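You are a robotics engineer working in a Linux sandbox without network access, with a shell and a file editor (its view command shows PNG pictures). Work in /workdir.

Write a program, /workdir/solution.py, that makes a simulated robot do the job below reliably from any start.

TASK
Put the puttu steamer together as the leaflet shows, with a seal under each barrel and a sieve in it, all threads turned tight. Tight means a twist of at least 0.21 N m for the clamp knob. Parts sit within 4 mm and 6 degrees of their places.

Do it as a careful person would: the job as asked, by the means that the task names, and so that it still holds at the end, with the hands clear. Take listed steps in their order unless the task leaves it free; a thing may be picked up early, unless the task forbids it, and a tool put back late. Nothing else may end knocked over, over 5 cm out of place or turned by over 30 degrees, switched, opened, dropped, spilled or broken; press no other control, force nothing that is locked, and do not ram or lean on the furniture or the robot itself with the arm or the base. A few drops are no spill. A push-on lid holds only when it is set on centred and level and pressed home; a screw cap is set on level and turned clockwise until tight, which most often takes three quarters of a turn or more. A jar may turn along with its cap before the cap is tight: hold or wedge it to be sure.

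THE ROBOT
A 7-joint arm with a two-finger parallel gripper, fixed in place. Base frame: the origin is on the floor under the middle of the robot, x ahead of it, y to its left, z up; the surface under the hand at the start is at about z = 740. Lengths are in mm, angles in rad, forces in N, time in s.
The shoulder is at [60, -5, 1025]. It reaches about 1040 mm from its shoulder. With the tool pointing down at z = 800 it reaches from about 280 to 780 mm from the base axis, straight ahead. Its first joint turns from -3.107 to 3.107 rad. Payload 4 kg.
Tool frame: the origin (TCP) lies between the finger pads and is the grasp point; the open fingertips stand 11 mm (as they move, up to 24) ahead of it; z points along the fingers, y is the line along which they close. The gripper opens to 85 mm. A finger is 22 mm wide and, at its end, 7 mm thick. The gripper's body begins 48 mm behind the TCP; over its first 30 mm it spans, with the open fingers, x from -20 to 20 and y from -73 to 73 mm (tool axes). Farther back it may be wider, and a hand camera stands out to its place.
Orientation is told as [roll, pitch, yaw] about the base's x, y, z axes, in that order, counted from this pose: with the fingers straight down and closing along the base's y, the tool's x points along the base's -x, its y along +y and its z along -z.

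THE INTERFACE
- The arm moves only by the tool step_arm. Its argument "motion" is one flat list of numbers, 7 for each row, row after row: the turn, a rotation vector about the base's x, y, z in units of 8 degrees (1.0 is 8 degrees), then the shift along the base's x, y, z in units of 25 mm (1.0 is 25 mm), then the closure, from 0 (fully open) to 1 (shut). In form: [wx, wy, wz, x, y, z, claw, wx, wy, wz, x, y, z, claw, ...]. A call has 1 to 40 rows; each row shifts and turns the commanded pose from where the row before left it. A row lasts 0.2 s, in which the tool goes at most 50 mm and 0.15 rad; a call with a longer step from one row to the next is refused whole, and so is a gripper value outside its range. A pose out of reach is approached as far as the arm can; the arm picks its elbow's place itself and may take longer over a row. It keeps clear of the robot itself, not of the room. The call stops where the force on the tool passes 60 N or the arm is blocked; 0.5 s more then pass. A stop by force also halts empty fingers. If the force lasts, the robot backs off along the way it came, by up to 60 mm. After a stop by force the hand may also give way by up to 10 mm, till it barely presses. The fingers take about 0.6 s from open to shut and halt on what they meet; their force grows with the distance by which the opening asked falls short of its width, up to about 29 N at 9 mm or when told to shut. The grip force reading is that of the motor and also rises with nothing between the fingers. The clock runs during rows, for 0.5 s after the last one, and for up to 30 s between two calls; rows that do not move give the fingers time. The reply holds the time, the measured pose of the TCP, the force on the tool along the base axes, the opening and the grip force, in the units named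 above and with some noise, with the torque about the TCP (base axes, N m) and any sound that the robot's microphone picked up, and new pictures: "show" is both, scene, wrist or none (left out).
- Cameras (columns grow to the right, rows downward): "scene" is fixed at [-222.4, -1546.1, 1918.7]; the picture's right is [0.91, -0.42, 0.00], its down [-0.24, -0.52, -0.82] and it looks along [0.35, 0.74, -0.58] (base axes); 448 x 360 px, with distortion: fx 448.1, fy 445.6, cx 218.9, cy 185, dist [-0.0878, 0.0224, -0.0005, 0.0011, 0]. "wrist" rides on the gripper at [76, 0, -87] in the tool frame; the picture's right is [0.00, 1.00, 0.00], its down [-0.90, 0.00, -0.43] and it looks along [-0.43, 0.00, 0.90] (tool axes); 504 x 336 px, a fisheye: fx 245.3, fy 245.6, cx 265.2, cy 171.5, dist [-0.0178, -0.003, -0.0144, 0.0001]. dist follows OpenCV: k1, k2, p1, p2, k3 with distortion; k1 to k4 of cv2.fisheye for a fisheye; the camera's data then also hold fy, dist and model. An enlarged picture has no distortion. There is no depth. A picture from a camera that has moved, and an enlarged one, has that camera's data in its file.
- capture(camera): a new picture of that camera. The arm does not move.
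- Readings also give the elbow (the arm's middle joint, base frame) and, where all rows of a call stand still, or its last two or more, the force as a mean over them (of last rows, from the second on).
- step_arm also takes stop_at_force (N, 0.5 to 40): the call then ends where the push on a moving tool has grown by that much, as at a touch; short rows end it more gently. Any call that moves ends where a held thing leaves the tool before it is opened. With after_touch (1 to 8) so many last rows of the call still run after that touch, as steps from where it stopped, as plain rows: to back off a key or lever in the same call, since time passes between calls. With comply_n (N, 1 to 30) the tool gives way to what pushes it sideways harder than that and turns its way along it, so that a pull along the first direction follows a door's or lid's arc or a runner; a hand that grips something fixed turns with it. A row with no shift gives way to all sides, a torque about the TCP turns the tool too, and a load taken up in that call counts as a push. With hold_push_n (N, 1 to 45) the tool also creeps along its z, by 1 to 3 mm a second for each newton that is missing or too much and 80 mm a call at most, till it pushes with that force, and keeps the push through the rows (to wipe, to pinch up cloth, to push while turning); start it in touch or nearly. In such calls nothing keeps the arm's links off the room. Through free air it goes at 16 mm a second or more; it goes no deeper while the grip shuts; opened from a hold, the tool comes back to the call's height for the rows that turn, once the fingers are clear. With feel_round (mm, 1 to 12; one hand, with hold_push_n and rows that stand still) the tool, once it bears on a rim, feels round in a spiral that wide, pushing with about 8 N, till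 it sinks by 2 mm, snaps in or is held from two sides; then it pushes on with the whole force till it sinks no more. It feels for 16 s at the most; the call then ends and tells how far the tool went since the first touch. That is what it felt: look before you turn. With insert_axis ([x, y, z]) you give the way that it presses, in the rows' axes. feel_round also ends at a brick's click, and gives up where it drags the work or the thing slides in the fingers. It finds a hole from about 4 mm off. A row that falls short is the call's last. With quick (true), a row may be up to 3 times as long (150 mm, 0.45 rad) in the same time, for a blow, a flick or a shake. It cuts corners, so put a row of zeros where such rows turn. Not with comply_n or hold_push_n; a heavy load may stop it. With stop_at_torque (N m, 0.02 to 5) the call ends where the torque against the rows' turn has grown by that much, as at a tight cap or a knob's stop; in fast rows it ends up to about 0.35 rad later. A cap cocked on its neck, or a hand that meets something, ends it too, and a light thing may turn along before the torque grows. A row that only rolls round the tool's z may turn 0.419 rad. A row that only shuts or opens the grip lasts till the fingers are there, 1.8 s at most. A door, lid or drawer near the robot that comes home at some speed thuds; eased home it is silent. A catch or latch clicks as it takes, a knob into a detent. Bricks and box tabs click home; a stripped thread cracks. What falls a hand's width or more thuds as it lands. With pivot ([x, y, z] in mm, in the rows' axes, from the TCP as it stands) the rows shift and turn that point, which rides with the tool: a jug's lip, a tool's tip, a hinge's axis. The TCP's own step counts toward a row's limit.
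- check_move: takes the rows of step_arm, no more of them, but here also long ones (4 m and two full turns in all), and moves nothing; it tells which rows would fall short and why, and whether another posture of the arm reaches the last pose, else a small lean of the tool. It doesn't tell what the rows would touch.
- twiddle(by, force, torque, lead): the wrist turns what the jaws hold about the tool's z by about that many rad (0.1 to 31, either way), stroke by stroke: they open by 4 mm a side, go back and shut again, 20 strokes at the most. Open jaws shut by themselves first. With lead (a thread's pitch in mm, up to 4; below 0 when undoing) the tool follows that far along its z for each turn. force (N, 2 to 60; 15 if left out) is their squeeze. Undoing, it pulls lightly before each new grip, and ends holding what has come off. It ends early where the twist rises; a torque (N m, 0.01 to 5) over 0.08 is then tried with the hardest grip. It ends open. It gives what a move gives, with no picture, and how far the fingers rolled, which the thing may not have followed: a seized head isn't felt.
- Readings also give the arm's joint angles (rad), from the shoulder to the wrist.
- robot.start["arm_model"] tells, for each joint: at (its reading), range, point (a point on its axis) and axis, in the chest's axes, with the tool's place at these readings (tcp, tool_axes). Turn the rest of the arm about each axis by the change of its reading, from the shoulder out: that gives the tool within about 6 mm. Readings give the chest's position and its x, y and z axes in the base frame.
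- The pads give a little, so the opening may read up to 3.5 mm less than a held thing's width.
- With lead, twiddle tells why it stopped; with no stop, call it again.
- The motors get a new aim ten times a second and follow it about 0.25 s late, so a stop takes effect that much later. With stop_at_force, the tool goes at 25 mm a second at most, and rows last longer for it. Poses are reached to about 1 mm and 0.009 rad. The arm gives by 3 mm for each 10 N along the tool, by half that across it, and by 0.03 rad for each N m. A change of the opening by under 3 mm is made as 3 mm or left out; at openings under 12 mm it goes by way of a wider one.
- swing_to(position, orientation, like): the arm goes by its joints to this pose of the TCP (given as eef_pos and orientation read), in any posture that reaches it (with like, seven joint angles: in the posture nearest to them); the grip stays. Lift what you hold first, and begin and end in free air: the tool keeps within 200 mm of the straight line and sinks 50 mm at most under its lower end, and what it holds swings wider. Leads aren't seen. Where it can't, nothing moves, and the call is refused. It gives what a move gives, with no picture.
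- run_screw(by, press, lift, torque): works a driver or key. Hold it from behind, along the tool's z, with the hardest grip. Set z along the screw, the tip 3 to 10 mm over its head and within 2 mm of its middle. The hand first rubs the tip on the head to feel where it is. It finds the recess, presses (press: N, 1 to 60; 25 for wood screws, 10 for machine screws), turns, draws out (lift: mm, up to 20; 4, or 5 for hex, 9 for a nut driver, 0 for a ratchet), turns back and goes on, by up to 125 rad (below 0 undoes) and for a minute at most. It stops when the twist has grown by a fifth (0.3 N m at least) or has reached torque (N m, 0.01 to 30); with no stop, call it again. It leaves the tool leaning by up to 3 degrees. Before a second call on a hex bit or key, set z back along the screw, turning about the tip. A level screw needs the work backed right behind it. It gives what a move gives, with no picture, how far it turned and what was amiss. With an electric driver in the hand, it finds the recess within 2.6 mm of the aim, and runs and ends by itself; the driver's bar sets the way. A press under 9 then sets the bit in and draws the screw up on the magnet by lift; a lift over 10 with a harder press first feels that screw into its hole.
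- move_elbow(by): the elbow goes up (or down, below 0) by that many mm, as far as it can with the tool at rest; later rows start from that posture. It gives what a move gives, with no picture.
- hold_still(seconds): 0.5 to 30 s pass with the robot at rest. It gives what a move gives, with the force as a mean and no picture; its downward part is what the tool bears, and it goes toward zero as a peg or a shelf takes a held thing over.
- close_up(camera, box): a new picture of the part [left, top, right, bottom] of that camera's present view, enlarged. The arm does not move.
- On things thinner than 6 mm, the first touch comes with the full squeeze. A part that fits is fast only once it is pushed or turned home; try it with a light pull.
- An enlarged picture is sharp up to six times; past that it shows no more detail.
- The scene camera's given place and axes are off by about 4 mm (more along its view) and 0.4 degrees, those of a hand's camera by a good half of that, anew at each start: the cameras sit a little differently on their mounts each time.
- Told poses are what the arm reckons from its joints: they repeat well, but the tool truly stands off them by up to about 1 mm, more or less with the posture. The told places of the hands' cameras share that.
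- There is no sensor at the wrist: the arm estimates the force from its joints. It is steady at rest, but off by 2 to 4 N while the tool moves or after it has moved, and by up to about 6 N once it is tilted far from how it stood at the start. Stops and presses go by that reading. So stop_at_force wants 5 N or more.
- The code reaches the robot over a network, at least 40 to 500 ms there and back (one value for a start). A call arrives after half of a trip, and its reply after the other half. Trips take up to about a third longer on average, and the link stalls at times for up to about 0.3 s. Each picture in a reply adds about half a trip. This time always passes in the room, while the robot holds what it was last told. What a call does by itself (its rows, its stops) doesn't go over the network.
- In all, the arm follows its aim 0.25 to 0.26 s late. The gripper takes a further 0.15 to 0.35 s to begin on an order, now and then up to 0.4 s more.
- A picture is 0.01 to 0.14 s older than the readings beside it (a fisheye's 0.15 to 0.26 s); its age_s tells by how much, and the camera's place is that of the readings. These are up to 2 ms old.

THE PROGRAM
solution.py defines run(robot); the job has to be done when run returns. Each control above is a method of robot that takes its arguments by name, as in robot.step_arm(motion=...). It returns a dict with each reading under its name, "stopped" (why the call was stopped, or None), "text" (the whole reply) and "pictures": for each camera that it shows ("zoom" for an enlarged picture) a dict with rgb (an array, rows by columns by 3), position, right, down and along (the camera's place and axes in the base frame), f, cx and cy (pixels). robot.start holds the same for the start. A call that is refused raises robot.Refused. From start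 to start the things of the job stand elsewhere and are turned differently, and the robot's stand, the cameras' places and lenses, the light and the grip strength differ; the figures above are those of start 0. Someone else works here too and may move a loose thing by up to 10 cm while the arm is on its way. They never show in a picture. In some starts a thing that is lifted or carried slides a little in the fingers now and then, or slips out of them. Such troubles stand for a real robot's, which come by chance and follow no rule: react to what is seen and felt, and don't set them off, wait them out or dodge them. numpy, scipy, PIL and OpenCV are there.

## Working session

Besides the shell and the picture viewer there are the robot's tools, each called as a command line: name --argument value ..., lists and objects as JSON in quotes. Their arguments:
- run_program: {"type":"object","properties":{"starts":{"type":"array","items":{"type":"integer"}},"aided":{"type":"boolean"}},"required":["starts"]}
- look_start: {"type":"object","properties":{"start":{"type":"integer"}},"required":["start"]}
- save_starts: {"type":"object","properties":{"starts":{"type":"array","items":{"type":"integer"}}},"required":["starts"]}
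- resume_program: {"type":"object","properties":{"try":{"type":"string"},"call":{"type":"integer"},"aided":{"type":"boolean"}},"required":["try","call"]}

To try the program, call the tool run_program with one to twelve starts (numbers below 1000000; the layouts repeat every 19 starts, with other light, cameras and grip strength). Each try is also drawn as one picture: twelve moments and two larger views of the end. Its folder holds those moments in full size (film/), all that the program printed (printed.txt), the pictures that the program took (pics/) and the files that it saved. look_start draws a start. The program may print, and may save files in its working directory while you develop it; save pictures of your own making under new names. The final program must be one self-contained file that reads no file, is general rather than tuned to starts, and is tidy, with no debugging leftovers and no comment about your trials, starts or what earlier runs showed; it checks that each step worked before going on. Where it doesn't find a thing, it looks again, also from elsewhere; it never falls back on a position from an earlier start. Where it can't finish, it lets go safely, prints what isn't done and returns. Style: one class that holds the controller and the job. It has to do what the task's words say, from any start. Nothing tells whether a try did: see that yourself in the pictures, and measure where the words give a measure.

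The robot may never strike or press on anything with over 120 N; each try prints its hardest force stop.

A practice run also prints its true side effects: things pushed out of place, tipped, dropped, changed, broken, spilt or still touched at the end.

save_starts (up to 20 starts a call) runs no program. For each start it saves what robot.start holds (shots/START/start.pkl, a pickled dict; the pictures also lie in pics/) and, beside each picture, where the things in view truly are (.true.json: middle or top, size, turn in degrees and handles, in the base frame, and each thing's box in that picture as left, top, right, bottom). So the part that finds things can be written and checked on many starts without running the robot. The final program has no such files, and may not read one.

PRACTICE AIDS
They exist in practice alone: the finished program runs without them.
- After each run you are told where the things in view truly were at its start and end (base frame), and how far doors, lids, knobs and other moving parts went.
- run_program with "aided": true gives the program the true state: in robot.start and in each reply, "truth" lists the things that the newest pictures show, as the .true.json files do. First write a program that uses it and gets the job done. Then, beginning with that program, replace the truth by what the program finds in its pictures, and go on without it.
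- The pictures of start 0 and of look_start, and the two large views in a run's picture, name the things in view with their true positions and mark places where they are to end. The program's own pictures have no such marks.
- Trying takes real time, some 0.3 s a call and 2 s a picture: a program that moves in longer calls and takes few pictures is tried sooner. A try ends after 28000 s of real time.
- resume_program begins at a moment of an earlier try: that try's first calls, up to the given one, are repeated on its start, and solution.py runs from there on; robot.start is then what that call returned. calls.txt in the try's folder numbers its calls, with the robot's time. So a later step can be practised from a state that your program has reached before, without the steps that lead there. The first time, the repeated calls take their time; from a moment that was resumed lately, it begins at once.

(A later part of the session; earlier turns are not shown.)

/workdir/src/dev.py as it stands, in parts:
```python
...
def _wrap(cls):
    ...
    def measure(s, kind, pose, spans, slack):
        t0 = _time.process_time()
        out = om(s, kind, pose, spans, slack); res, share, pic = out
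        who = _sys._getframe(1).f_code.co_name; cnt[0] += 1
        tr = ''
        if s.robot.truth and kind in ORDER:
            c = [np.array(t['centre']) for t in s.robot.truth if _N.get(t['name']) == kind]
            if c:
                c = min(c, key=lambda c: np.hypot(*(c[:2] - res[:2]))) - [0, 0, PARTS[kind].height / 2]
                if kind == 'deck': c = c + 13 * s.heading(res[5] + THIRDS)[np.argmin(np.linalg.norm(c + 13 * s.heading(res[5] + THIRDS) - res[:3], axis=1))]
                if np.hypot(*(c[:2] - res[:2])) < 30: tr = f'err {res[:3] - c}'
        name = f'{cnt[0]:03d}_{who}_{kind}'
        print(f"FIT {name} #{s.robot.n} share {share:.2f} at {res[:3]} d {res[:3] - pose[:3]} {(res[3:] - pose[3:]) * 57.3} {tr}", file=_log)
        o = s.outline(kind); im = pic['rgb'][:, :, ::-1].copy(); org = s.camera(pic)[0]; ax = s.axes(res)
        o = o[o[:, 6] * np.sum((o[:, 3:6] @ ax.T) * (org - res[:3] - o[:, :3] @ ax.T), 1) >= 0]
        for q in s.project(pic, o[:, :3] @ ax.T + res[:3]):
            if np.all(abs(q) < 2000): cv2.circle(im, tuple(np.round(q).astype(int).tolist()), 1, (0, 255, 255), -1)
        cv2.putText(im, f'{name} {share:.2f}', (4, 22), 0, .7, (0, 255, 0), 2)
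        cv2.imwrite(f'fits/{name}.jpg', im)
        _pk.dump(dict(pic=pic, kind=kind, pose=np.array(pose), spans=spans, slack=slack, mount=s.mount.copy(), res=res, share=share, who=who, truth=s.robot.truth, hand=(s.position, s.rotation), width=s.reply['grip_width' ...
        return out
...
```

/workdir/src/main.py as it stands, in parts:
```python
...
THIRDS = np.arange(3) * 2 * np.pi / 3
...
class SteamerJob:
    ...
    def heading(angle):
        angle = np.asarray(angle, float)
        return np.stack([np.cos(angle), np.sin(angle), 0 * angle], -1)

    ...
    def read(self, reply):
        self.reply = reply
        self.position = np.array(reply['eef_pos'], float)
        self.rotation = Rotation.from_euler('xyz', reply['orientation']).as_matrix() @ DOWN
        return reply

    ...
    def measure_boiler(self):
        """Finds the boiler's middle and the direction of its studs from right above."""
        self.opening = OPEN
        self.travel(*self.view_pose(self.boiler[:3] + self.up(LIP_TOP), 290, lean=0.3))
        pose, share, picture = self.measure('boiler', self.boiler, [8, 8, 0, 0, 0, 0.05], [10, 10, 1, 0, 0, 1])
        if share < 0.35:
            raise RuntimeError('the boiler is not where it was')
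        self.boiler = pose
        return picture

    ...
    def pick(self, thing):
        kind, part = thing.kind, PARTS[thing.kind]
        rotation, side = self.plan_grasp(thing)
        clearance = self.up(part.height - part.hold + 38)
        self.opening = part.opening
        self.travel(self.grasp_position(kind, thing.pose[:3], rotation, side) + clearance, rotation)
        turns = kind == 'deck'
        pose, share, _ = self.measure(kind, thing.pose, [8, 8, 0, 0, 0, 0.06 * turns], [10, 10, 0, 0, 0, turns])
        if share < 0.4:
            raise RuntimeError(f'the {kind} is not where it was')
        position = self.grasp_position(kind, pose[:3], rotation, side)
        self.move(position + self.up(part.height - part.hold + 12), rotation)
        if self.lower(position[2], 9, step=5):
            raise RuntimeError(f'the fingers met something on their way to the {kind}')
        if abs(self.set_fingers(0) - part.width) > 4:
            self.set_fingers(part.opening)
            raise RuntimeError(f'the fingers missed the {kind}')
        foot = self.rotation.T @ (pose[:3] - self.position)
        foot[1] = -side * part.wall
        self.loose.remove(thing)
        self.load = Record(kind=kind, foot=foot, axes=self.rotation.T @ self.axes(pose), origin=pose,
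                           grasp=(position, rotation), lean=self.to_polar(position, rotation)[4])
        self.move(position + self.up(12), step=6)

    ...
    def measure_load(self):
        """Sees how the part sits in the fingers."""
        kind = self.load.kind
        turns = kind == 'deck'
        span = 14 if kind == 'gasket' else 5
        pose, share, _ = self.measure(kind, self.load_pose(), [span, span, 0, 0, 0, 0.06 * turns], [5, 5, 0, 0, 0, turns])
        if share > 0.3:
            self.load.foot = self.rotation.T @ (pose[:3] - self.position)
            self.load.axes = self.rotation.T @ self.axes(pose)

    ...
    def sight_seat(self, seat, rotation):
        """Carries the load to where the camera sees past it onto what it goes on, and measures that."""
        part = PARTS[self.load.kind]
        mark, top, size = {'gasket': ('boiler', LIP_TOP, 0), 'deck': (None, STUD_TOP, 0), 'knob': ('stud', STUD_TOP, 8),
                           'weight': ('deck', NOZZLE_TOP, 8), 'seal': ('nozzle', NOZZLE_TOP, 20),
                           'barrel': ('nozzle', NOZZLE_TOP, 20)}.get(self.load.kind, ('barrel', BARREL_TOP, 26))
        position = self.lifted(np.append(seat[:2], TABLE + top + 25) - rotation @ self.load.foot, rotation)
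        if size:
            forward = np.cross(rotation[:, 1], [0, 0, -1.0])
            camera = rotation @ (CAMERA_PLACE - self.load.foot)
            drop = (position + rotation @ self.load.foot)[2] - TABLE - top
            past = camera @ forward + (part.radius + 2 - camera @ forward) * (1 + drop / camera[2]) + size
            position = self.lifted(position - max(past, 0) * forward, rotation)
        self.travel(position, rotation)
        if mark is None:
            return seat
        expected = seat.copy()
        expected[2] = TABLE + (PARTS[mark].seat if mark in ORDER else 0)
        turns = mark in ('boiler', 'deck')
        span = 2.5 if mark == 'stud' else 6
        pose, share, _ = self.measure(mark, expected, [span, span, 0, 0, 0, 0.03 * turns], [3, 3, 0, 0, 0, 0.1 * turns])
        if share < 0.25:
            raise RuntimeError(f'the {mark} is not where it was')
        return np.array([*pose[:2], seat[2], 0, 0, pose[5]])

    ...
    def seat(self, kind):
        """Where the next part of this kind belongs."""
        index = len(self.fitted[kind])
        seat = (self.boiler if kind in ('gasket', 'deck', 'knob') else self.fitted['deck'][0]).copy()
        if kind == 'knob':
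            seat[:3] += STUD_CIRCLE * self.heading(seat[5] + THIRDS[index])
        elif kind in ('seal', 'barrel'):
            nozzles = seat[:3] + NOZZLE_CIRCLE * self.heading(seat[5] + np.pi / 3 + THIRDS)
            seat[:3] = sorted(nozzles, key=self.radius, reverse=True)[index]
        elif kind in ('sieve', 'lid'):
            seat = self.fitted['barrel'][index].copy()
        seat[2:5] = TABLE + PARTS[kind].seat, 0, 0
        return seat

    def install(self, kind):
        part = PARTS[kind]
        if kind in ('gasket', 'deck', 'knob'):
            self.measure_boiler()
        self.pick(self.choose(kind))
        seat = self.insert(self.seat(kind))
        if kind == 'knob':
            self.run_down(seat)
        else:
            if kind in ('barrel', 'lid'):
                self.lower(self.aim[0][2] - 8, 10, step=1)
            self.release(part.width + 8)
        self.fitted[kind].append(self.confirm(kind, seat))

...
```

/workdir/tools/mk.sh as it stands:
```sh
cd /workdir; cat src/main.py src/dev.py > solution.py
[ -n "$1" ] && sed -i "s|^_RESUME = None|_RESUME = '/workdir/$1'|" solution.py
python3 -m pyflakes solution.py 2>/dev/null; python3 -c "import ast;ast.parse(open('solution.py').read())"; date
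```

View /workdir/v/a.png

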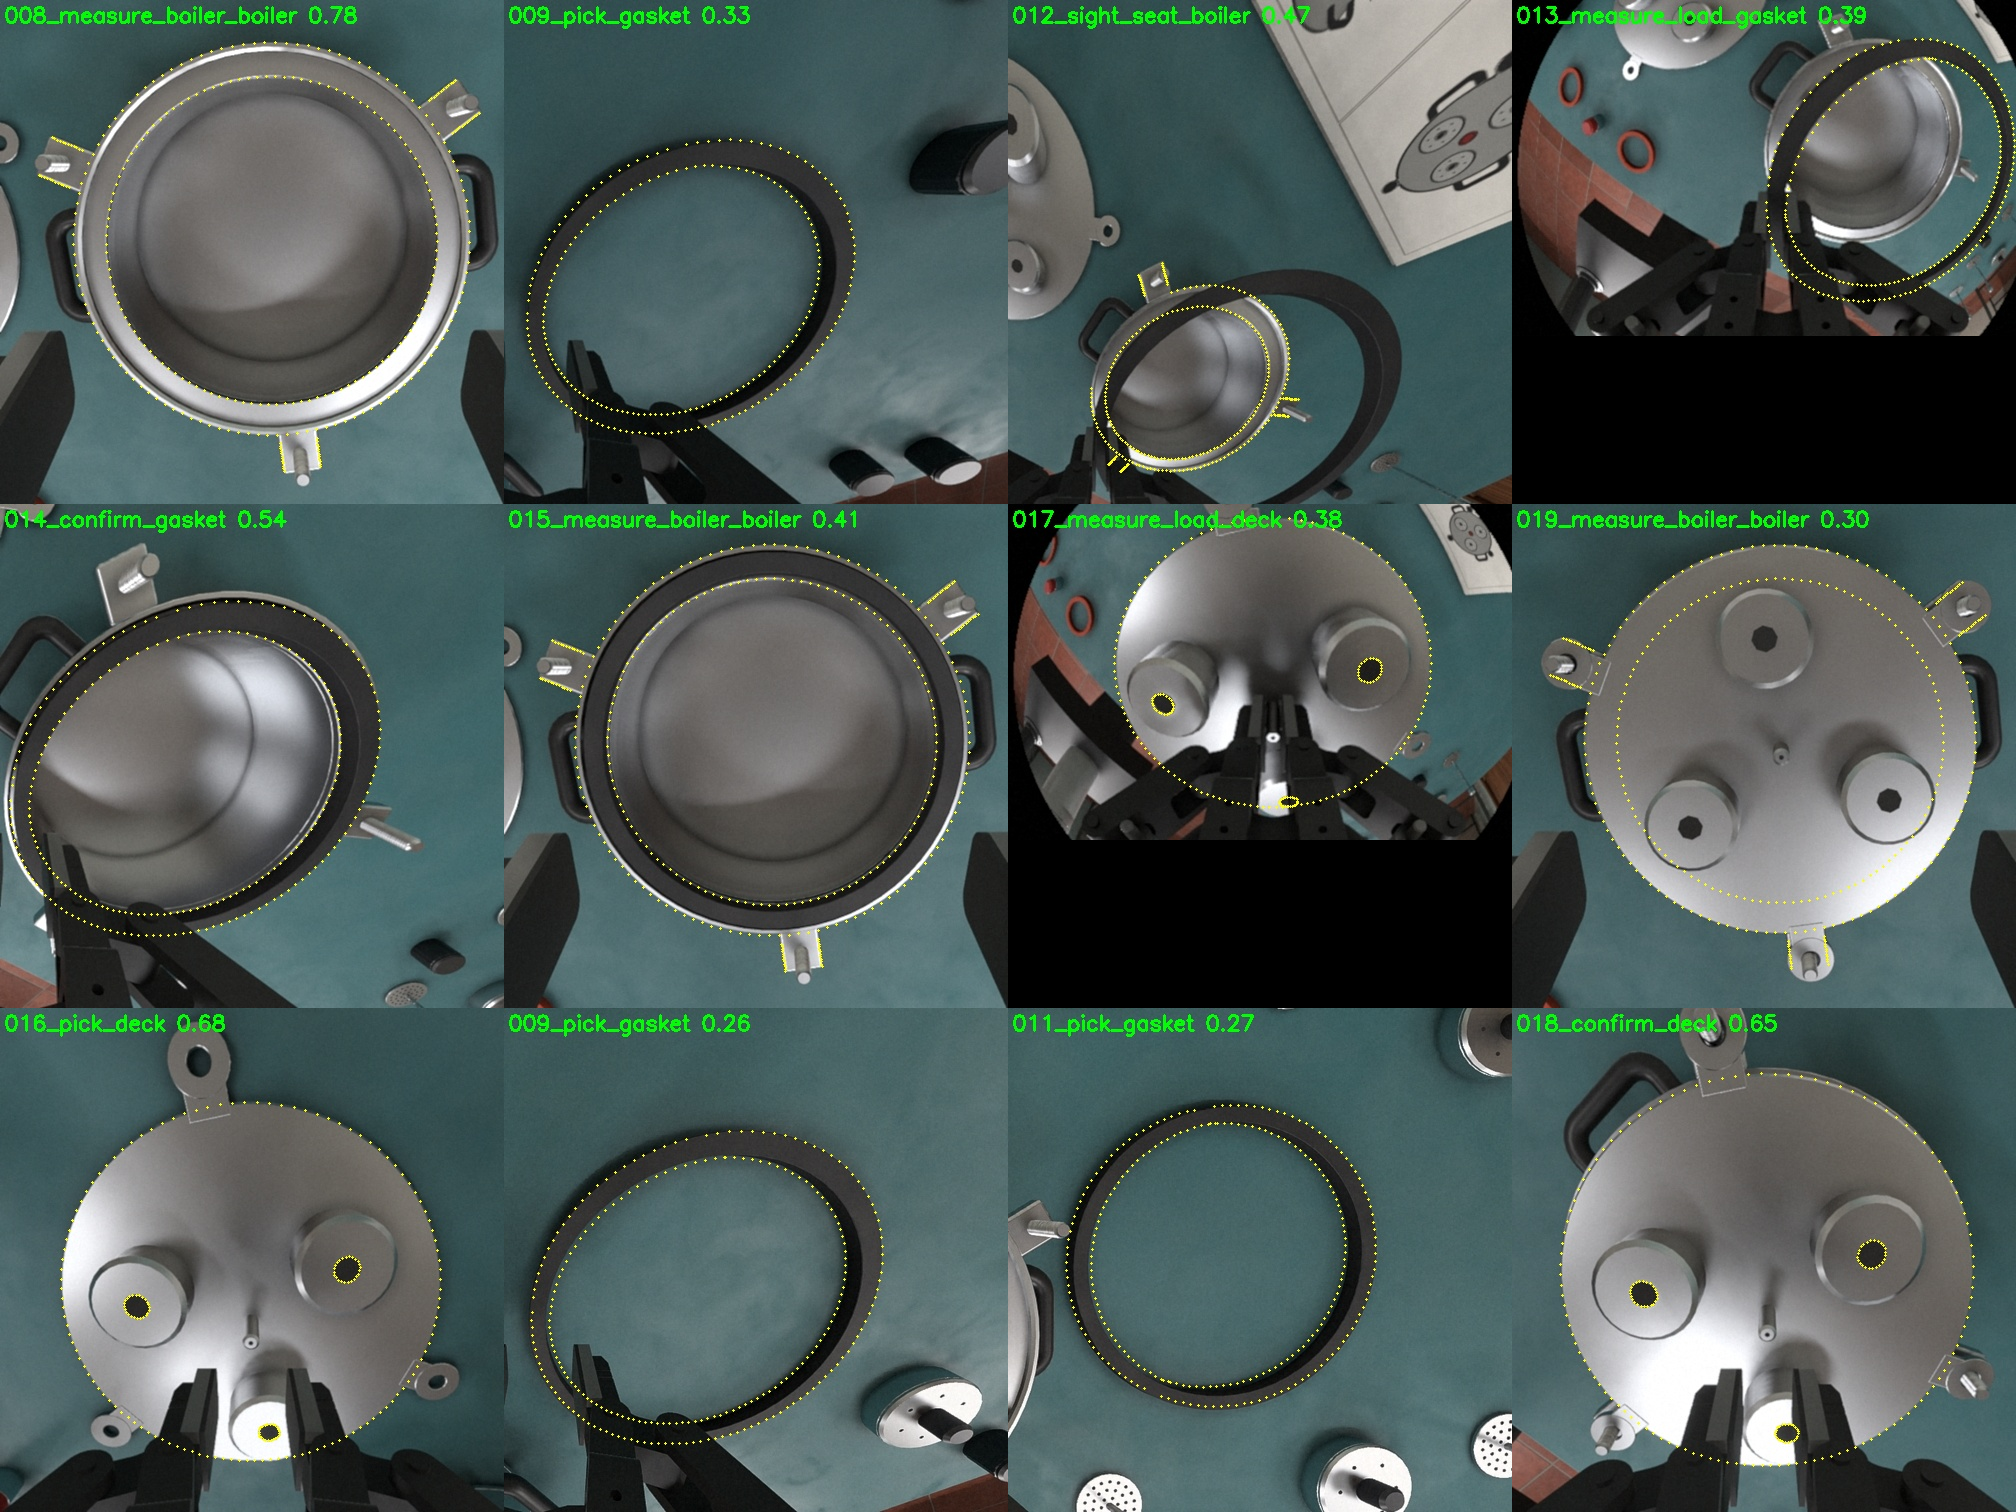

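```bash
cd /workdir; python3 - <<'E'
s=open('src/main.py').read()
s=s.replace("if share < 0.35:","if share < 0.15:").replace("if share < 0.4:\n","if share < 0.15:\n").replace("if share > 0.3:","if share > 0.15:").replace("if share < 0.25:","if share < 0.05:")
s=s.replace("""        if kind in ('gasket', 'deck', 'knob'):
            self.measure_boiler()""","""        if kind in ('gasket', 'deck'):
            self.measure_boiler()""")
s=s.replace("seat = (self.boiler if kind in ('gasket', 'deck', 'knob') else","seat = (self.boiler if kind in ('gasket', 'deck') else")
open('src/main.py','w').write(s)
s=open('src/dev.py').read()
s=s.replace("c = c + 13 * s.heading(res[5] + THIRDS)[np.argmin(np.linalg.norm(c + 13 * s.heading(res[5] + THIRDS) - res[:3], axis=1))]","c = c - 13.6 * s.heading(res[5] + THIRDS)[np.argmin(np.linalg.norm(c - 13.6 * s.heading(res[5] + THIRDS) - res[:3], axis=1))]")
open('src/dev.py','w').write(s)
E
bash tools/mk.sh
```

```text
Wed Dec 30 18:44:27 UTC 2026
```

run_program --starts '[4,2,17,10]' --aided true

```text
start 4: the program ran to its end; ended at 421 s after 172 calls; force stops 0; side effects: none; picture: runs/019_start4/film.png
truly, at the start (base frame, mm): boiler gasket middle [577.0, -329.0, 744.0], turned 172.0 degrees; nozzle deck middle [560.0, 191.0, 755.0], turned -91.0 degrees; vent weight middle [371.0, 212.0, 756.0], turned 160.0 degrees; nozzle seal middle [369.0, 137.0, 744.0], turned 163.0 degrees; puttu barrel middle [479.0, 375.0, 808.0], turned -70.0 degrees; barrel sieve middle [537.0, -533.0, 792.0], turned -80.0 degrees; barrel lid middle [381.0, -296.0, 756.0], turned 68.0 degrees; nozzle seal middle [388.0, 290.0, 744.0], turned 167.0 degrees; puttu barrel middle [593.0, 441.0, 808.0], turned 10.0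 degrees; barrel sieve middle [452.0, -609.0, 792.0], turned -9.0 degrees; barrel lid middle [602.0, -628.0, 756.0], turned 87.0 degrees; nozzle seal middle [373.0, 449.0, 744.0], turned -66.0 degrees; puttu barrel middle [763.0, 327.0, 808.0], turned 39.0 degrees; barrel sieve middle [672.0, -494.0, 792.0], turned 45.0 degrees; barrel lid middle [371.0, -626.0, 756.0], turned 82.0 degrees; clamp knob middle [345.0, -464.0, 751.0], turned -9.0 degrees
truly, at the end (base frame, mm): boiler gasket middle [549.0, -70.0, 819.0], turned -118.0 degrees; nozzle deck middle [536.0, -71.0, 839.0], turned -90.0 degrees; vent weight middle [371.0, 212.0, 756.0], turned 160.0 degrees; nozzle seal middle [369.0, 137.0, 744.0], turned 163.0 degrees; puttu barrel middle [479.0, 375.0, 808.0], turned -70.0 degrees; barrel sieve middle [537.0, -533.0, 792.0], turned -80.0 degrees; barrel lid middle [381.0, -296.0, 756.0], turned 68.0 degrees; nozzle seal middle [388.0, 290.0, 744.0], turned 167.0 degrees; puttu barrel middle [593.0, 441.0, 808.0], turned 10.0 degrees; barrel sieve middle [452.0, -609.0, 792.0], turned -9.0 degrees; barrel lid middle [602.0, -628.0, 756.0], turned 87.0 degrees; nozzle seal middle [373.0, 449.0, 744.0], turned -66.0 degrees; puttu barrel middle [763.0, 327.0, 808.0], turned 39.0 degrees; barrel sieve middle [672.0, -494.0, 792.0], turned 45.0 degrees; clamp knob middle [606.0, -169.0, 840.0], turned -177.0 degrees; clamp knob middle [435.0, -71.0, 840.0], turned -94.0 degrees
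run down stopped 28.1117347753981
run down stopped 14.86206032546526
run down stopped 28.18844017992568
run down stopped 10.729913089090925
_down
    self.wind_back(seat, PARTS['knob'].seat + 1 + left * PITCH / (2 * np.pi), stroke)
    ~~~~~~~~~~~~~~^^^^^^^^^^^^^^^^^^^^^^^^^^^^^^^^^^^^^^^^^^^^^^^^^^^^^^^^^^^^^^^^^^^
  File "solution.py", line 844, in wind_back
    self.follow(self.subdivide([start, goal], 30, 0.4) + [goal])
    ~~~~~~~~~~~^^^^^^^^^^^^^^^^^^^^^^^^^^^^^^^^^^^^^^^^^^^^^^^^^
  File "solution.py", line 262, in follow
    stopped = self.read(self.robot.step_arm(motion=[float(value) for value in rows], **guard))['stopped']
                        ~~~~~~~~~~~~~~~~~~~^^^^^^^^^^^^^^^^^^^^^^^^^^^^^^^^^^^^^^^^^^^^^^^^^^
  File "solution.py", line 958, in g
    r = f(**kw)
           ~~~~~~~~~~~~^^
Refused: row 1 steps farther than a row can; nothing moved

start 2: the program ran to its end; ended at 157 s after 77 calls; force stops 0; side effects: pt knob2 is still touched; picture: runs/019_start2/film.png
truly, at the start (base frame, mm): boiler gasket middle [140.0, -604.0, 744.0], turned -134.0 degrees; nozzle deck middle [520.0, -185.0, 755.0], turned -135.0 degrees; vent weight middle [510.0, -378.0, 756.0], turned -10.0 degrees; nozzle seal middle [220.0, -182.0, 744.0], turned -156.0 degrees; puttu barrel middle [742.0, -275.0, 808.0], turned 22.0 degrees; barrel sieve middle [-90.0, -651.0, 792.0], turned -169.0 degrees; barrel lid middle [-31.0, -563.0, 756.0], turned -132.0 degrees; nozzle seal middle [321.0, -139.0, 744.0], turned -173.0 degrees; puttu barrel middle [683.0, -39.0, 808.0], turned -143.0 degrees; barrel sieve middle [74.0, -443.0, 792.0], turned -5.0 degrees; barrel lid middle [120.0, -819.0, 756.0], turned -12.0 degrees; nozzle seal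 middle [530.0, 56.0, 744.0], turned -60.0 degrees; puttu barrel middle [648.0, -382.0, 808.0], turned 37.0 degrees; barrel sieve middle [238.0, -758.0, 792.0], turned -60.0 degrees; barrel lid middle [-56.0, -771.0, 756.0], turned -76.0 degrees; clamp knob middle [-116.0, -533.0, 751.0], turned 173.0 degrees
truly, at the end (base frame, mm): boiler gasket middle [303.0, -402.0, 819.0], turned -155.0 degrees; nozzle deck middle [318.0, -400.0, 839.0], turned 105.0 degrees; nozzle seal middle [220.0, -182.0, 744.0], turned -156.0 degrees; puttu barrel middle [742.0, -275.0, 808.0], turned 22.0 degrees; barrel sieve middle [-90.0, -651.0, 792.0], turned -169.0 degrees; barrel lid middle [-31.0, -563.0, 756.0], turned -132.0 degrees; nozzle seal middle [321.0, -139.0, 744.0], turned -173.0 degrees; puttu barrel middle [683.0, -39.0, 808.0], turned -143.0 degrees; barrel sieve middle [74.0, -443.0, 792.0], turned -5.0 degrees; barrel lid middle [120.0, -819.0, 756.0], turned -12.0 degrees; nozzle seal middle [530.0, 56.0, 744.0], turned -60.0 degrees; barrel sieve middle [238.0, -758.0, 792.0], turned -60.0 degrees; barrel lid middle [-56.0, -771.0, 756.0], turned -76.0 degrees; clamp knob middle [-116.0, -533.0, 751.0], turned 173.0 degrees; clamp knob middle [117.0, -323.0, 751.0], turned -177.0 degrees; clamp knob middle [222.0, -320.0, 855.0], turned 147.0 degrees
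 return r
  File "solution.py", line 803, in insert
    self.screw(1.5, hold_push_n=5)
    ~~~~~~~~~~^^^^^^^^^^^^^^^^^^^^
  File "solution.py", line 831, in screw
    self.follow(self.subdivide([start, start - [0, 0, sink, angle, 0, 0]], 30, 0.24), **guard)
    ~~~~~~~~~~~^^^^^^^^^^^^^^^^^^^^^^^^^^^^^^^^^^^^^^^^^^^^^^^^^^^^^^^^^^^^^^^^^^^^^^^^^^^^^^^
  File "solution.py", line 262, in follow
    stopped = self.read(self.robot.step_arm(motion=[float(value) for value in rows], **guard))['stopped']
                        ~~~~~~~~~~~~~~~~~~~^^^^^^^^^^^^^^^^^^^^^^^^^^^^^^^^^^^^^^^^^^^^^^^^^^
  File "solution.py", line 958, in g
    r = f(**kw)
           ~~~~~~~~~~~~^^
Refused: row 1 steps farther than a row can; nothing moved

start 17: the program ran to its end; ended at 124 s after 69 calls; force stops 0; side effects: pt knob0 is still touched; picture: runs/019_start17/film.png
truly, at the start (base frame, mm): boiler gasket middle [534.0, -453.0, 744.0], turned -87.0 degrees; nozzle deck middle [583.0, 100.0, 755.0], turned -91.0 degrees; vent weight middle [345.0, -112.0, 756.0], turned 158.0 degrees; nozzle seal middle [303.0, 19.0, 744.0], turned 73.0 degrees; puttu barrel middle [427.0, 365.0, 808.0], turned -38.0 degrees; barrel sieve middle [707.0, -552.0, 792.0], turned -158.0 degrees; barrel lid middle [340.0, -373.0, 756.0], turned 2.0 degrees; nozzle seal middle [417.0, 62.0, 744.0], turned -97.0 degrees; puttu barrel middle [416.0, 251.0, 808.0], turned -121.0 degrees; barrel sieve middle [571.0, -753.0, 792.0], turned 72.0 degrees; barrel lid middle [463.0, -712.0, 756.0], turned -175.0 degrees; nozzle seal middle [311.0, 210.0, 744.0], turned -87.0 degrees; puttu barrel middle [648.0, 286.0, 808.0], turned -27.0 degrees; barrel sieve middle [529.0, -594.0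, 792.0], turned 85.0 degrees; barrel lid middle [361.0, -744.0, 756.0], turned 140.0 degrees; clamp knob middle [295.0, -290.0, 751.0], turned 110.0 degrees
truly, at the end (base frame, mm): boiler gasket middle [501.0, -170.0, 819.0], turned -103.0 degrees; nozzle deck middle [507.0, -158.0, 839.0], turned 150.0 degrees; vent weight middle [345.0, -112.0, 756.0], turned 158.0 degrees; puttu barrel middle [427.0, 365.0, 808.0], turned -38.0 degrees; barrel sieve middle [707.0, -552.0, 792.0], turned -158.0 degrees; barrel lid middle [340.0, -373.0, 756.0], turned 2.0 degrees; nozzle seal middle [417.0, 62.0, 744.0], turned -97.0 degrees; puttu barrel middle [416.0, 251.0, 808.0], turned -121.0 degrees; barrel sieve middle [571.0, -753.0, 792.0], turned 72.0 degrees; barrel lid middle [463.0, -712.0, 756.0], turned -175.0 degrees; puttu barrel middle [648.0, 286.0, 808.0], turned -27.0 degrees; barrel sieve middle [529.0, -594.0, 792.0], turned 85.0 degrees; barrel lid middle [361.0, -744.0, 756.0], turned 140.0 degrees; clamp knob middle [295.0, -290.0, 751.0], turned 110.0 degrees; clamp knob middle [365.0, -496.0, 751.0], turned 176.0 degrees; clamp knob middle [293.0, -520.0, 751.0], turned -126.0 degrees
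Traceback (most recent call last):
  File "solution.py", line 1022, in run
    j.run()
    ~~~~~^^
  File "solution.py", line 935, in run
    self.attempt(self.install, kind)
    ~~~~~~~~~~~~^^^^^^^^^^^^^^^^^^^^
  File "solution.py", line 919, in attempt
    return action(*arguments)
  File "solution.py", line 999, in f
    r = o(s, *a, **k); print(name.upper(), f'#{s.robot.n} t{s.robot.clock}', say(s, r, a), file=_log); return r
  File "solution.py", line 905, in install
    self.pick(self.choose(kind))
    ~~~~~~~~~^^^^^^^^^^^^^^^^^^^
  File "solution.py", line 715, in pick
    self.loose.remove(thing)
    ~~~~~~~~~~~~~~~~~^^^^^^^
ValueError: The truth value of an array with more than one element is ambiguous. Use a.any() or a.all()

start 10: the program ran to its end; ended at 24 s after 16 calls; force stops 0; side effects: none; picture: runs/019_start10/film.png
truly, at the start (base frame, mm): boiler gasket middle [490.0, -371.0, 744.0], turned -94.0 degrees; nozzle deck middle [465.0, 158.0, 755.0], turned -89.0 degrees; vent weight middle [222.0, -229.0, 756.0], turned 80.0 degrees; nozzle seal middle [289.0, 67.0, 744.0], turned -17.0 degrees; puttu barrel middle [667.0, 352.0, 808.0], turned -179.0 degrees; barrel sieve middle [741.0, -438.0, 792.0], turned -82.0 degrees; barrel lid middle [334.0, -440.0, 756.0], turned 148.0 degrees; nozzle seal middle [267.0, 191.0, 744.0], turned -14.0 degrees; puttu barrel middle [399.0, 361.0, 808.0], turned 84.0 degrees; barrel sieve middle [654.0, -628.0, 792.0], turned 135.0 degrees; barrel lid middle [259.0, -648.0, 756.0], turned -20.0 degrees; nozzle seal middle [273.0, 316.0, 744.0], turned 13.0 degrees; puttu barrel middle [632.0, -20.0, 808.0], turned 122.0 degrees; barrel sieve middle [541.0, -561.0, 792.0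], turned 54.0 degrees; barrel lid middle [378.0, -629.0, 756.0], turned -14.0 degrees; clamp knob middle [306.0, -541.0, 751.0], turned -67.0 degrees
truly, at the end (base frame, mm): boiler gasket middle [490.0, -371.0, 744.0], turned -94.0 degrees; nozzle deck middle [465.0, 158.0, 755.0], turned -89.0 degrees; vent weight middle [222.0, -229.0, 756.0], turned 80.0 degrees; nozzle seal middle [289.0, 67.0, 744.0], turned -17.0 degrees; puttu barrel middle [667.0, 352.0, 808.0], turned -179.0 degrees; barrel sieve middle [741.0, -438.0, 792.0], turned -82.0 degrees; barrel lid middle [334.0, -440.0, 756.0], turned 148.0 degrees; nozzle seal middle [267.0, 191.0, 744.0], turned -14.0 degrees; puttu barrel middle [399.0, 361.0, 808.0], turned 84.0 degrees; barrel sieve middle [654.0, -628.0, 792.0], turned 135.0 degrees; barrel lid middle [259.0, -648.0, 756.0], turned -20.0 degrees; nozzle seal middle [273.0, 316.0, 744.0], turned 13.0 degrees; puttu barrel middle [632.0, -20.0, 808.0], turned 122.0 degrees; barrel sieve middle [541.0, -561.0, 792.0], turned 54.0 degrees; barrel lid middle [378.0, -629.0, 756.0], turned -14.0 degrees; clamp knob middle [306.0, -541.0, 751.0], turned -67.0 degrees
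Traceback (most recent call last):
  File "solution.py", line 1022, in run
    j.run()
    ~~~~~^^
  File "solution.py", line 930, in run
    pictures = self.survey()
  File "solution.py", line 520, in survey
    pictures += [self.overview(self.facing + angle, radius) for angle, radius in stations]
                 ~~~~~~~~~~~~~^^^^^^^^^^^^^^^^^^^^^^^^^^^^^
  File "solution.py", line 501, in overview
    self.follow(self.subdivide([start, raised, goal], 48, 0.145) + [goal] * 2)
    ~~~~~~~~~~~^^^^^^^^^^^^^^^^^^^^^^^^^^^^^^^^^^^^^^^^^^^^^^^^^^^^^^^^^^^^^^^
  File "solution.py", line 267, in follow
    raise RuntimeError(stopped)
RuntimeError: stopped in row 9: the arm was blocked (arm near the robot's body); the commanded pose is now the measured one
```

```bash
cd /workdir; tail -22 runs/019_start10/log.txt | grep '^  #' | cut -c1-220; echo; grep -v '^  #' runs/019_start2/log.txt | grep -v '^ ' | cut -c1-170 | sed -n 9,32p; grep '^  #' runs/019_start2/log.txt | tail -3 | cut -c1-250; echo; grep -A32 'PLAN_GRASP.*knob' runs/019_start4/log.txt | head -42 | cut -c1-200;  grep '^  #' runs/019_start4/log.txt | tail -3 | cut -c1-250
```

```text
  #7 t12.2 rows9  p[513.3, 392.5, 1108.7] F[-0.6, 1.2, 0.8] T0.01 w85.3 j7 -0.325 ['mean force: [0.18, 1.24, 1.55]']
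  #9 t15.2 rows11  p[673.5, 88.2, 1108.9] F[0.1, 2.3, 1.9] T-0.08 w85.3 j7 -0.251 ['mean force: [0.92, 1.4, 1.52]']
  #11 t18.2 rows11  p[627.1, -251.5, 1108.7] F[1.1, 0.6, 3.0] T-0.08 w85.3 j7 -0.199 ['mean force: [0.83, 0.23, 2.89]']
  #13 t21.2 rows11  p[390.3, -501.3, 1109.3] F[2.2, 1.4, 1.6] T-0.33 w85.3 j7 -0.117 ['mean force: [1.13, 1.54, 1.72]']
  #15 t24.1 rows9  p[229.1, -231.3, 1108.5] F[2.0, 1.2, 2.3] T-0.39 w85.3 j7 0.304 ['stops so far: 1', "stopped in row 9: the arm was blocked (arm near the robot's body); the commanded pose is now the measured one"]

CALIBRATE #30 t62.6 [ 3.   -1.45 -4.4  -1.62  4.53 -0.8 ]
DETECT #30 t62.6 ([], array([ 303.75, -403.75,  740.  ,    0.  ,    0.  ,    2.37]), [('dec', 531, -194, 0.85), ('gas', 141, -606, 0.83), ('sea', 324, -139, 0.91), ('sea'
FIT 008_measure_boiler_boiler #32 share 0.77 at [ 304.69 -403.31  741.93] d [0.94 0.44 1.93] [ 0.    0.   -0.85] 
PLAN_GRASP #32 t72.4 ('gasket', 612, array([3.14, 0.  ]), -1)
FIT 009_pick_gasket #34 share 0.25 at [ 142.57 -605.98  740.  ] d [1.32 0.27 0.  ] [0. 0. 0.] err [ 2.57 -1.98  0.5 ]
PLAN_PLACING #38 t84.3 [2.36 0.  ]
FIT 010_sight_seat_boiler #40 share 0.44 at [ 305.07 -402.58  740.  ] d [0.38 0.73 0.  ] [ 0.    0.   -0.19] 
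FIT 011_measure_load_gasket #41 share 0.39 at [ 305.02 -404.06  890.45] d [ 0.79 -0.7   0.  ] [0. 0. 0.] err [ 1.02 -1.06 -0.05]
INSERT #44 t95.9 ('gasket', np.float64(77.3), array([-0.1 , -0.17]))
FIT 012_confirm_gasket #47 share 0.29 at [ 305.37 -402.65  817.85] d [ 0.31 -0.07  3.35] [0. 0. 0.] err [ 2.37 -0.65  1.35]
INSTALL #47 t99.0 ('gasket',)
FIT 013_measure_boiler_boiler #49 share 0.47 at [ 305.01 -403.3   741.69] d [ 0.33  0.   -0.24] [ 0.    0.   -0.05] 
PLAN_GRASP #49 t102.2 ('deck', 510, array([3.63, 0.  ]), 0)
FIT 014_pick_deck #51 share 0.78 at [ 529.92 -194.88  740.  ] d [-1.33 -1.13  0.  ] [ 0.   0.  -1.6] err [ 0.25 -0.32  0.  ]
PLAN_PLACING #55 t114.8 [2.16 0.  ]
FIT 015_measure_load_deck #57 share 0.47 at [ 304.93 -405.06  889.8 ] d [-0.42 -1.32  0.  ] [0.   0.   0.01] err [ 0.06 -1.52 -0.2 ]
INSERT #60 t128.3 ('deck', np.float64(84.4), array([ 0.32, -0.05]))
FIT 016_confirm_deck #63 share 0.69 at [ 305.27 -403.43  824.09] d [ 0.26 -0.12  0.09] [ 0.    0.   -0.15] err [0.43 0.03 0.09]
INSTALL #63 t131.6 ('deck',)
PLAN_GRASP #63 t131.6 ('knob', 307, array([ 1.06, -0.3 ]), 0)
FIT 017_pick_knob #65 share 0.71 at [ 202.04 -270.05  740.  ] d [-1.71  1.2   0.  ] [0. 0. 0.] 
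PLAN_PLACING #69 t144.1 [ 3.27 -0.3 ]
FIT 018_sight_seat_stud #71 share 1.00 at [ 223.48 -322.39  740.  ] d [-2.46  1.    0.  ] [0. 0. 0.] 
FIT 019_measure_load_knob #72 share 0.59 at [ 226.53 -325.27  890.6 ] d [ 0.83 -2.14  0.  ] [0. 0. 0.] 
  #73 t151.9 rows3  p[225.0, -323.4, 920.8] F[-1.0, -0.3, -1.3] T-0.07 w29.9 j7 0.009 ['mean force: [-1.17, -0.27, -1.11]']
  #74 t153.8 rows5  p[224.2, -323.0, 880.7] F[0.6, -0.9, -0.2] T-0.02 w29.9 j7 0.009 ['mean force: [0.35, -0.66, 0.48]']
  #75 t155.9 rows11 {'stop_at_force': 7} p[224.7, -323.1, 874.7] F[-3.0, 0.4, 1.1] T-0.06 w29.9 j7 0.009 ['stopped in row 6: the force on the tool changed by as much as was asked; the commanded pose now lies on the ro']

PLAN_GRASP #63 t124.5 ('knob', 507, array([2.88, 0.  ]), 0)
  #64 t129.4 rows19  p[363.8, -406.3, 823.5] F[-0.8, 0.5, 1.6] T0.14 w48.5 j7 -0.557 ['mean force: [-0.38, 0.22, 0.64]']
FIT 017_pick_knob #65 share 0.68 at [ 363.03 -406.7   740.  ] d [-0.72 -0.45  0.  ] [0. 0. 0.] 
  #66 t131.1 rows3  p[363.1, -407.0, 797.2] F[1.5, 0.5, 0.3] T0.16 w48.5 j7 -0.567 ['mean force: [1.43, 0.41, -0.07]']
  #67 t133.2 rows7 {'stop_at_force': 9} p[362.9, -406.7, 767.0] F[0.7, 1.1, 0.9] T0.09 w48.5 j7 -0.581 
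  #68 t135.2 rows1  p[363.0, -406.8, 767.3] F[0.9, 1.3, 1.1] T0.08 w29.0 j7 -0.581 ['mean force: [0.84, 1.18, 1.01]']
  #69 t136.9 rows5  p[362.9, -406.4, 779.1] F[0.9, 0.9, 0.4] T-0.03 w29.0 j7 -0.588 ['mean force: [0.82, 0.86, 0.44]']
PLAN_PLACING #69 t136.9 [3.14 0.  ]
  #70 t141.2 rows17  p[437.5, -70.2, 917.4] F[-1.0, 1.7, 0.9] T0.06 w29.0 j7 -0.391 ['mean force: [-0.92, 1.94, 0.71]']
FIT 018_sight_seat_stud #71 share 0.58 at [435.64 -70.01 740.  ] d [-2.43  0.06  0.  ] [0. 0. 0.] 
FIT 019_measure_load_knob #72 share 0.58 at [437.92 -70.44 890.1 ] d [ 0.53 -0.38  0.  ] [0. 0. 0.] 
  #73 t143.2 rows3  p[435.3, -69.5, 917.3] F[-0.2, 2.3, 1.2] T0.06 w29.0 j7 -0.393 ['mean force: [-0.45, 2.38, 1.34]']
  #74 t144.9 rows5  p[435.2, -69.4, 877.4] F[0.4, 1.0, 2.3] T0.07 w29.0 j7 -0.466 ['mean force: [0.75, 0.66, 1.88]']
  #75 t147.5 rows11 {'stop_at_force': 7} p[435.5, -69.7, 863.5] F[0.6, 0.4, 1.6] T0.14 w29.0 j7 -0.487 ['stopped in row 10: the force on the tool changed by as much as was asked; the commanded pose no
INSERT #75 t147.5 ('knob', np.float64(96.2), array([ 0.32, -0.05]))
  #76 t148.9 rows1  p[435.5, -69.8, 863.4] F[0.4, 0.4, 1.3] T0.16 w42.2 j7 -0.487 ['mean force: [0.48, 0.45, 1.44]']
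  #77 t152.5 rows9  p[436.2, -70.6, 863.5] F[1.4, -1.5, 1.6] T0.08 w42.2 j7 2.004 
  #78 t153.8 rows1  p[436.2, -70.3, 863.6] F[1.2, -0.4, 1.7] T0.07 w29.7 j7 2.002 ['mean force: [1.39, -0.84, 1.63]']
  #79 t160.3 rows23 {'stop_at_torque': 0.25} p[436.0, -70.0, 862.4] F[0.8, 1.5, 0.1] T0.03 w29.0 j7 -2.279 
  #80 t161.7 rows1  p[436.2, -70.0, 863.7] F[1.8, 0.1, 0.0] T0.02 w42.2 j7 -2.283 ['mean force: [1.38, 0.65, -1.4]']
  #81 t166.6 rows14  p[435.7, -70.6, 862.7] F[0.5, -0.3, 1.0] T0.0 w42.2 j7 1.62 
  #82 t167.9 rows1  p[435.8, -70.6, 863.8] F[1.0, 0.0, 1.5] T-0.03 w29.7 j7 1.62 ['mean force: [0.92, -0.01, 1.72]']
  #83 t170.2 rows23 {'stop_at_torque': 0.25} p[435.5, -70.7, 863.5] F[1.6, 0.5, 0.3] T0.07 w29.7 j7 0.843 ['stopped in row 6: the torque grew by the amount asked; the commanded pose is now the measure
PRINT run down stopped 28.1117347753981
  #84 t171.5 rows1  p[435.5, -70.6, 863.6] F[1.9, 0.8, 0.2] T0.08 w42.2 j7 0.843 ['mean force: [1.85, 0.6, 0.12]']
  #85 t174.0 rows6  p[435.7, -70.5, 862.1] F[0.7, -0.5, 1.7] T0.19 w42.2 j7 2.306 
  #86 t175.8 rows1  p[435.6, -70.4, 862.3] F[1.1, -0.6, 1.7] T0.19 w29.7 j7 2.309 ['mean force: [0.98, -0.54, 1.66]']
  #87 t181.9 rows23 {'stop_at_torque': 0.25} p[435.4, -70.5, 861.1] F[1.8, -0.4, -1.1] T0.12 w29.7 j7 -2.033 
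  #88 t183.9 rows1  p[435.5, -70.5, 861.8] F[1.7, 1.6, 1.5] T0.11 w41.9 j7 -2.04 ['mean force: [1.44, 1.02, -0.07]']
  #89 t188.7 rows13  p[435.1, -71.0, 861.5] F[0.5, 1.1, 1.8] T0.09 w41.9 j7 1.618 
  #90 t190.0 rows1  p[435.3, -70.7, 861.7] F[0.5, 1.0, 2.0] T0.09 w30.0 j7 1.616 ['mean force: [0.54, 1.18, 1.92]']
  #91 t196.2 rows23 {'stop_at_torque': 0.25} p[435.5, -70.6, 860.6] F[0.2, 0.1, 0.3] T0.14 w30.0 j7 -2.731 
  #92 t197.5 rows1  p[435.7, -70.6, 861.9] F[0.6, 0.3, 0.5] T0.16 w41.6 j7 -2.735 ['mean force: [0.57, 0.28, -1.24]']
--
PLAN_GRASP #110 t253.8 ('knob', 545, array([3.14, 0.  ]), 0)
  #111 t258.8 rows20  p[345.9, -464.1, 823.8] F[0.6, 0.0, 0.8] T0.18 w47.5 j7 -0.272 ['mean force: [0.47, 0.04, 0.38]']
FIT 021_pick_knob #112 share 0.65 at [ 344.58 -463.34  740.  ] d [-1.67  0.41  0.  ] [0. 0. 0.] err [-0.42  0.66  0.  ]
  #113 t260.4 rows3  p[345.0, -463.0, 797.9] F[1.0, 0.4, 3.1] T0.06 w47.5 j7 -0.281 ['mean force: [1.23, 0.24, 2.25]']
  #114 t262.7 rows8 {'stop_at_force': 9} p[344.7, -463.5, 767.9] F[1.3, 0.8, 1.7] T0.23 w47.5 j7 -0.291 
  #115 t264.7 rows1  p[344.7, -463.5, 768.1] F[1.5, 0.7, 1.7] T0.22 w30.0 j7 -0.291 ['mean force: [1.4, 0.71, 1.79]']
  #116 t266.4 rows5  p[344.7, -463.3, 780.0] F[1.1, -0.5, 0.5] T0.05 w30.0 j7 -0.284 ['mean force: [1.06, -0.27, 0.59]']
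PLAN_PLACING #116 t266.4 [2.75 0.  ]
  #168 t415.8 rows5  p[604.3, 24.9, 880.5] F[1.8, 1.4, 2.3] T0.14 w30.0 j7 1.112 ['mean force: [1.79, 1.35, 1.93]']
  #169 t418.9 rows11 {'stop_at_force': 7} p[603.4, 25.7, 866.4] F[1.1, 1.4, 0.5] T0.07 w30.0 j7 1.124 ['stopped in row 11: the force on the tool changed by as much as was asked; the commanded pose now lies on the r']
  #170 t420.2 rows1  p[603.3, 25.7, 866.3] F[0.6, 1.1, 0.5] T0.04 w41.9 j7 1.122 ['mean force: [0.56, 1.25, 0.41]']
```

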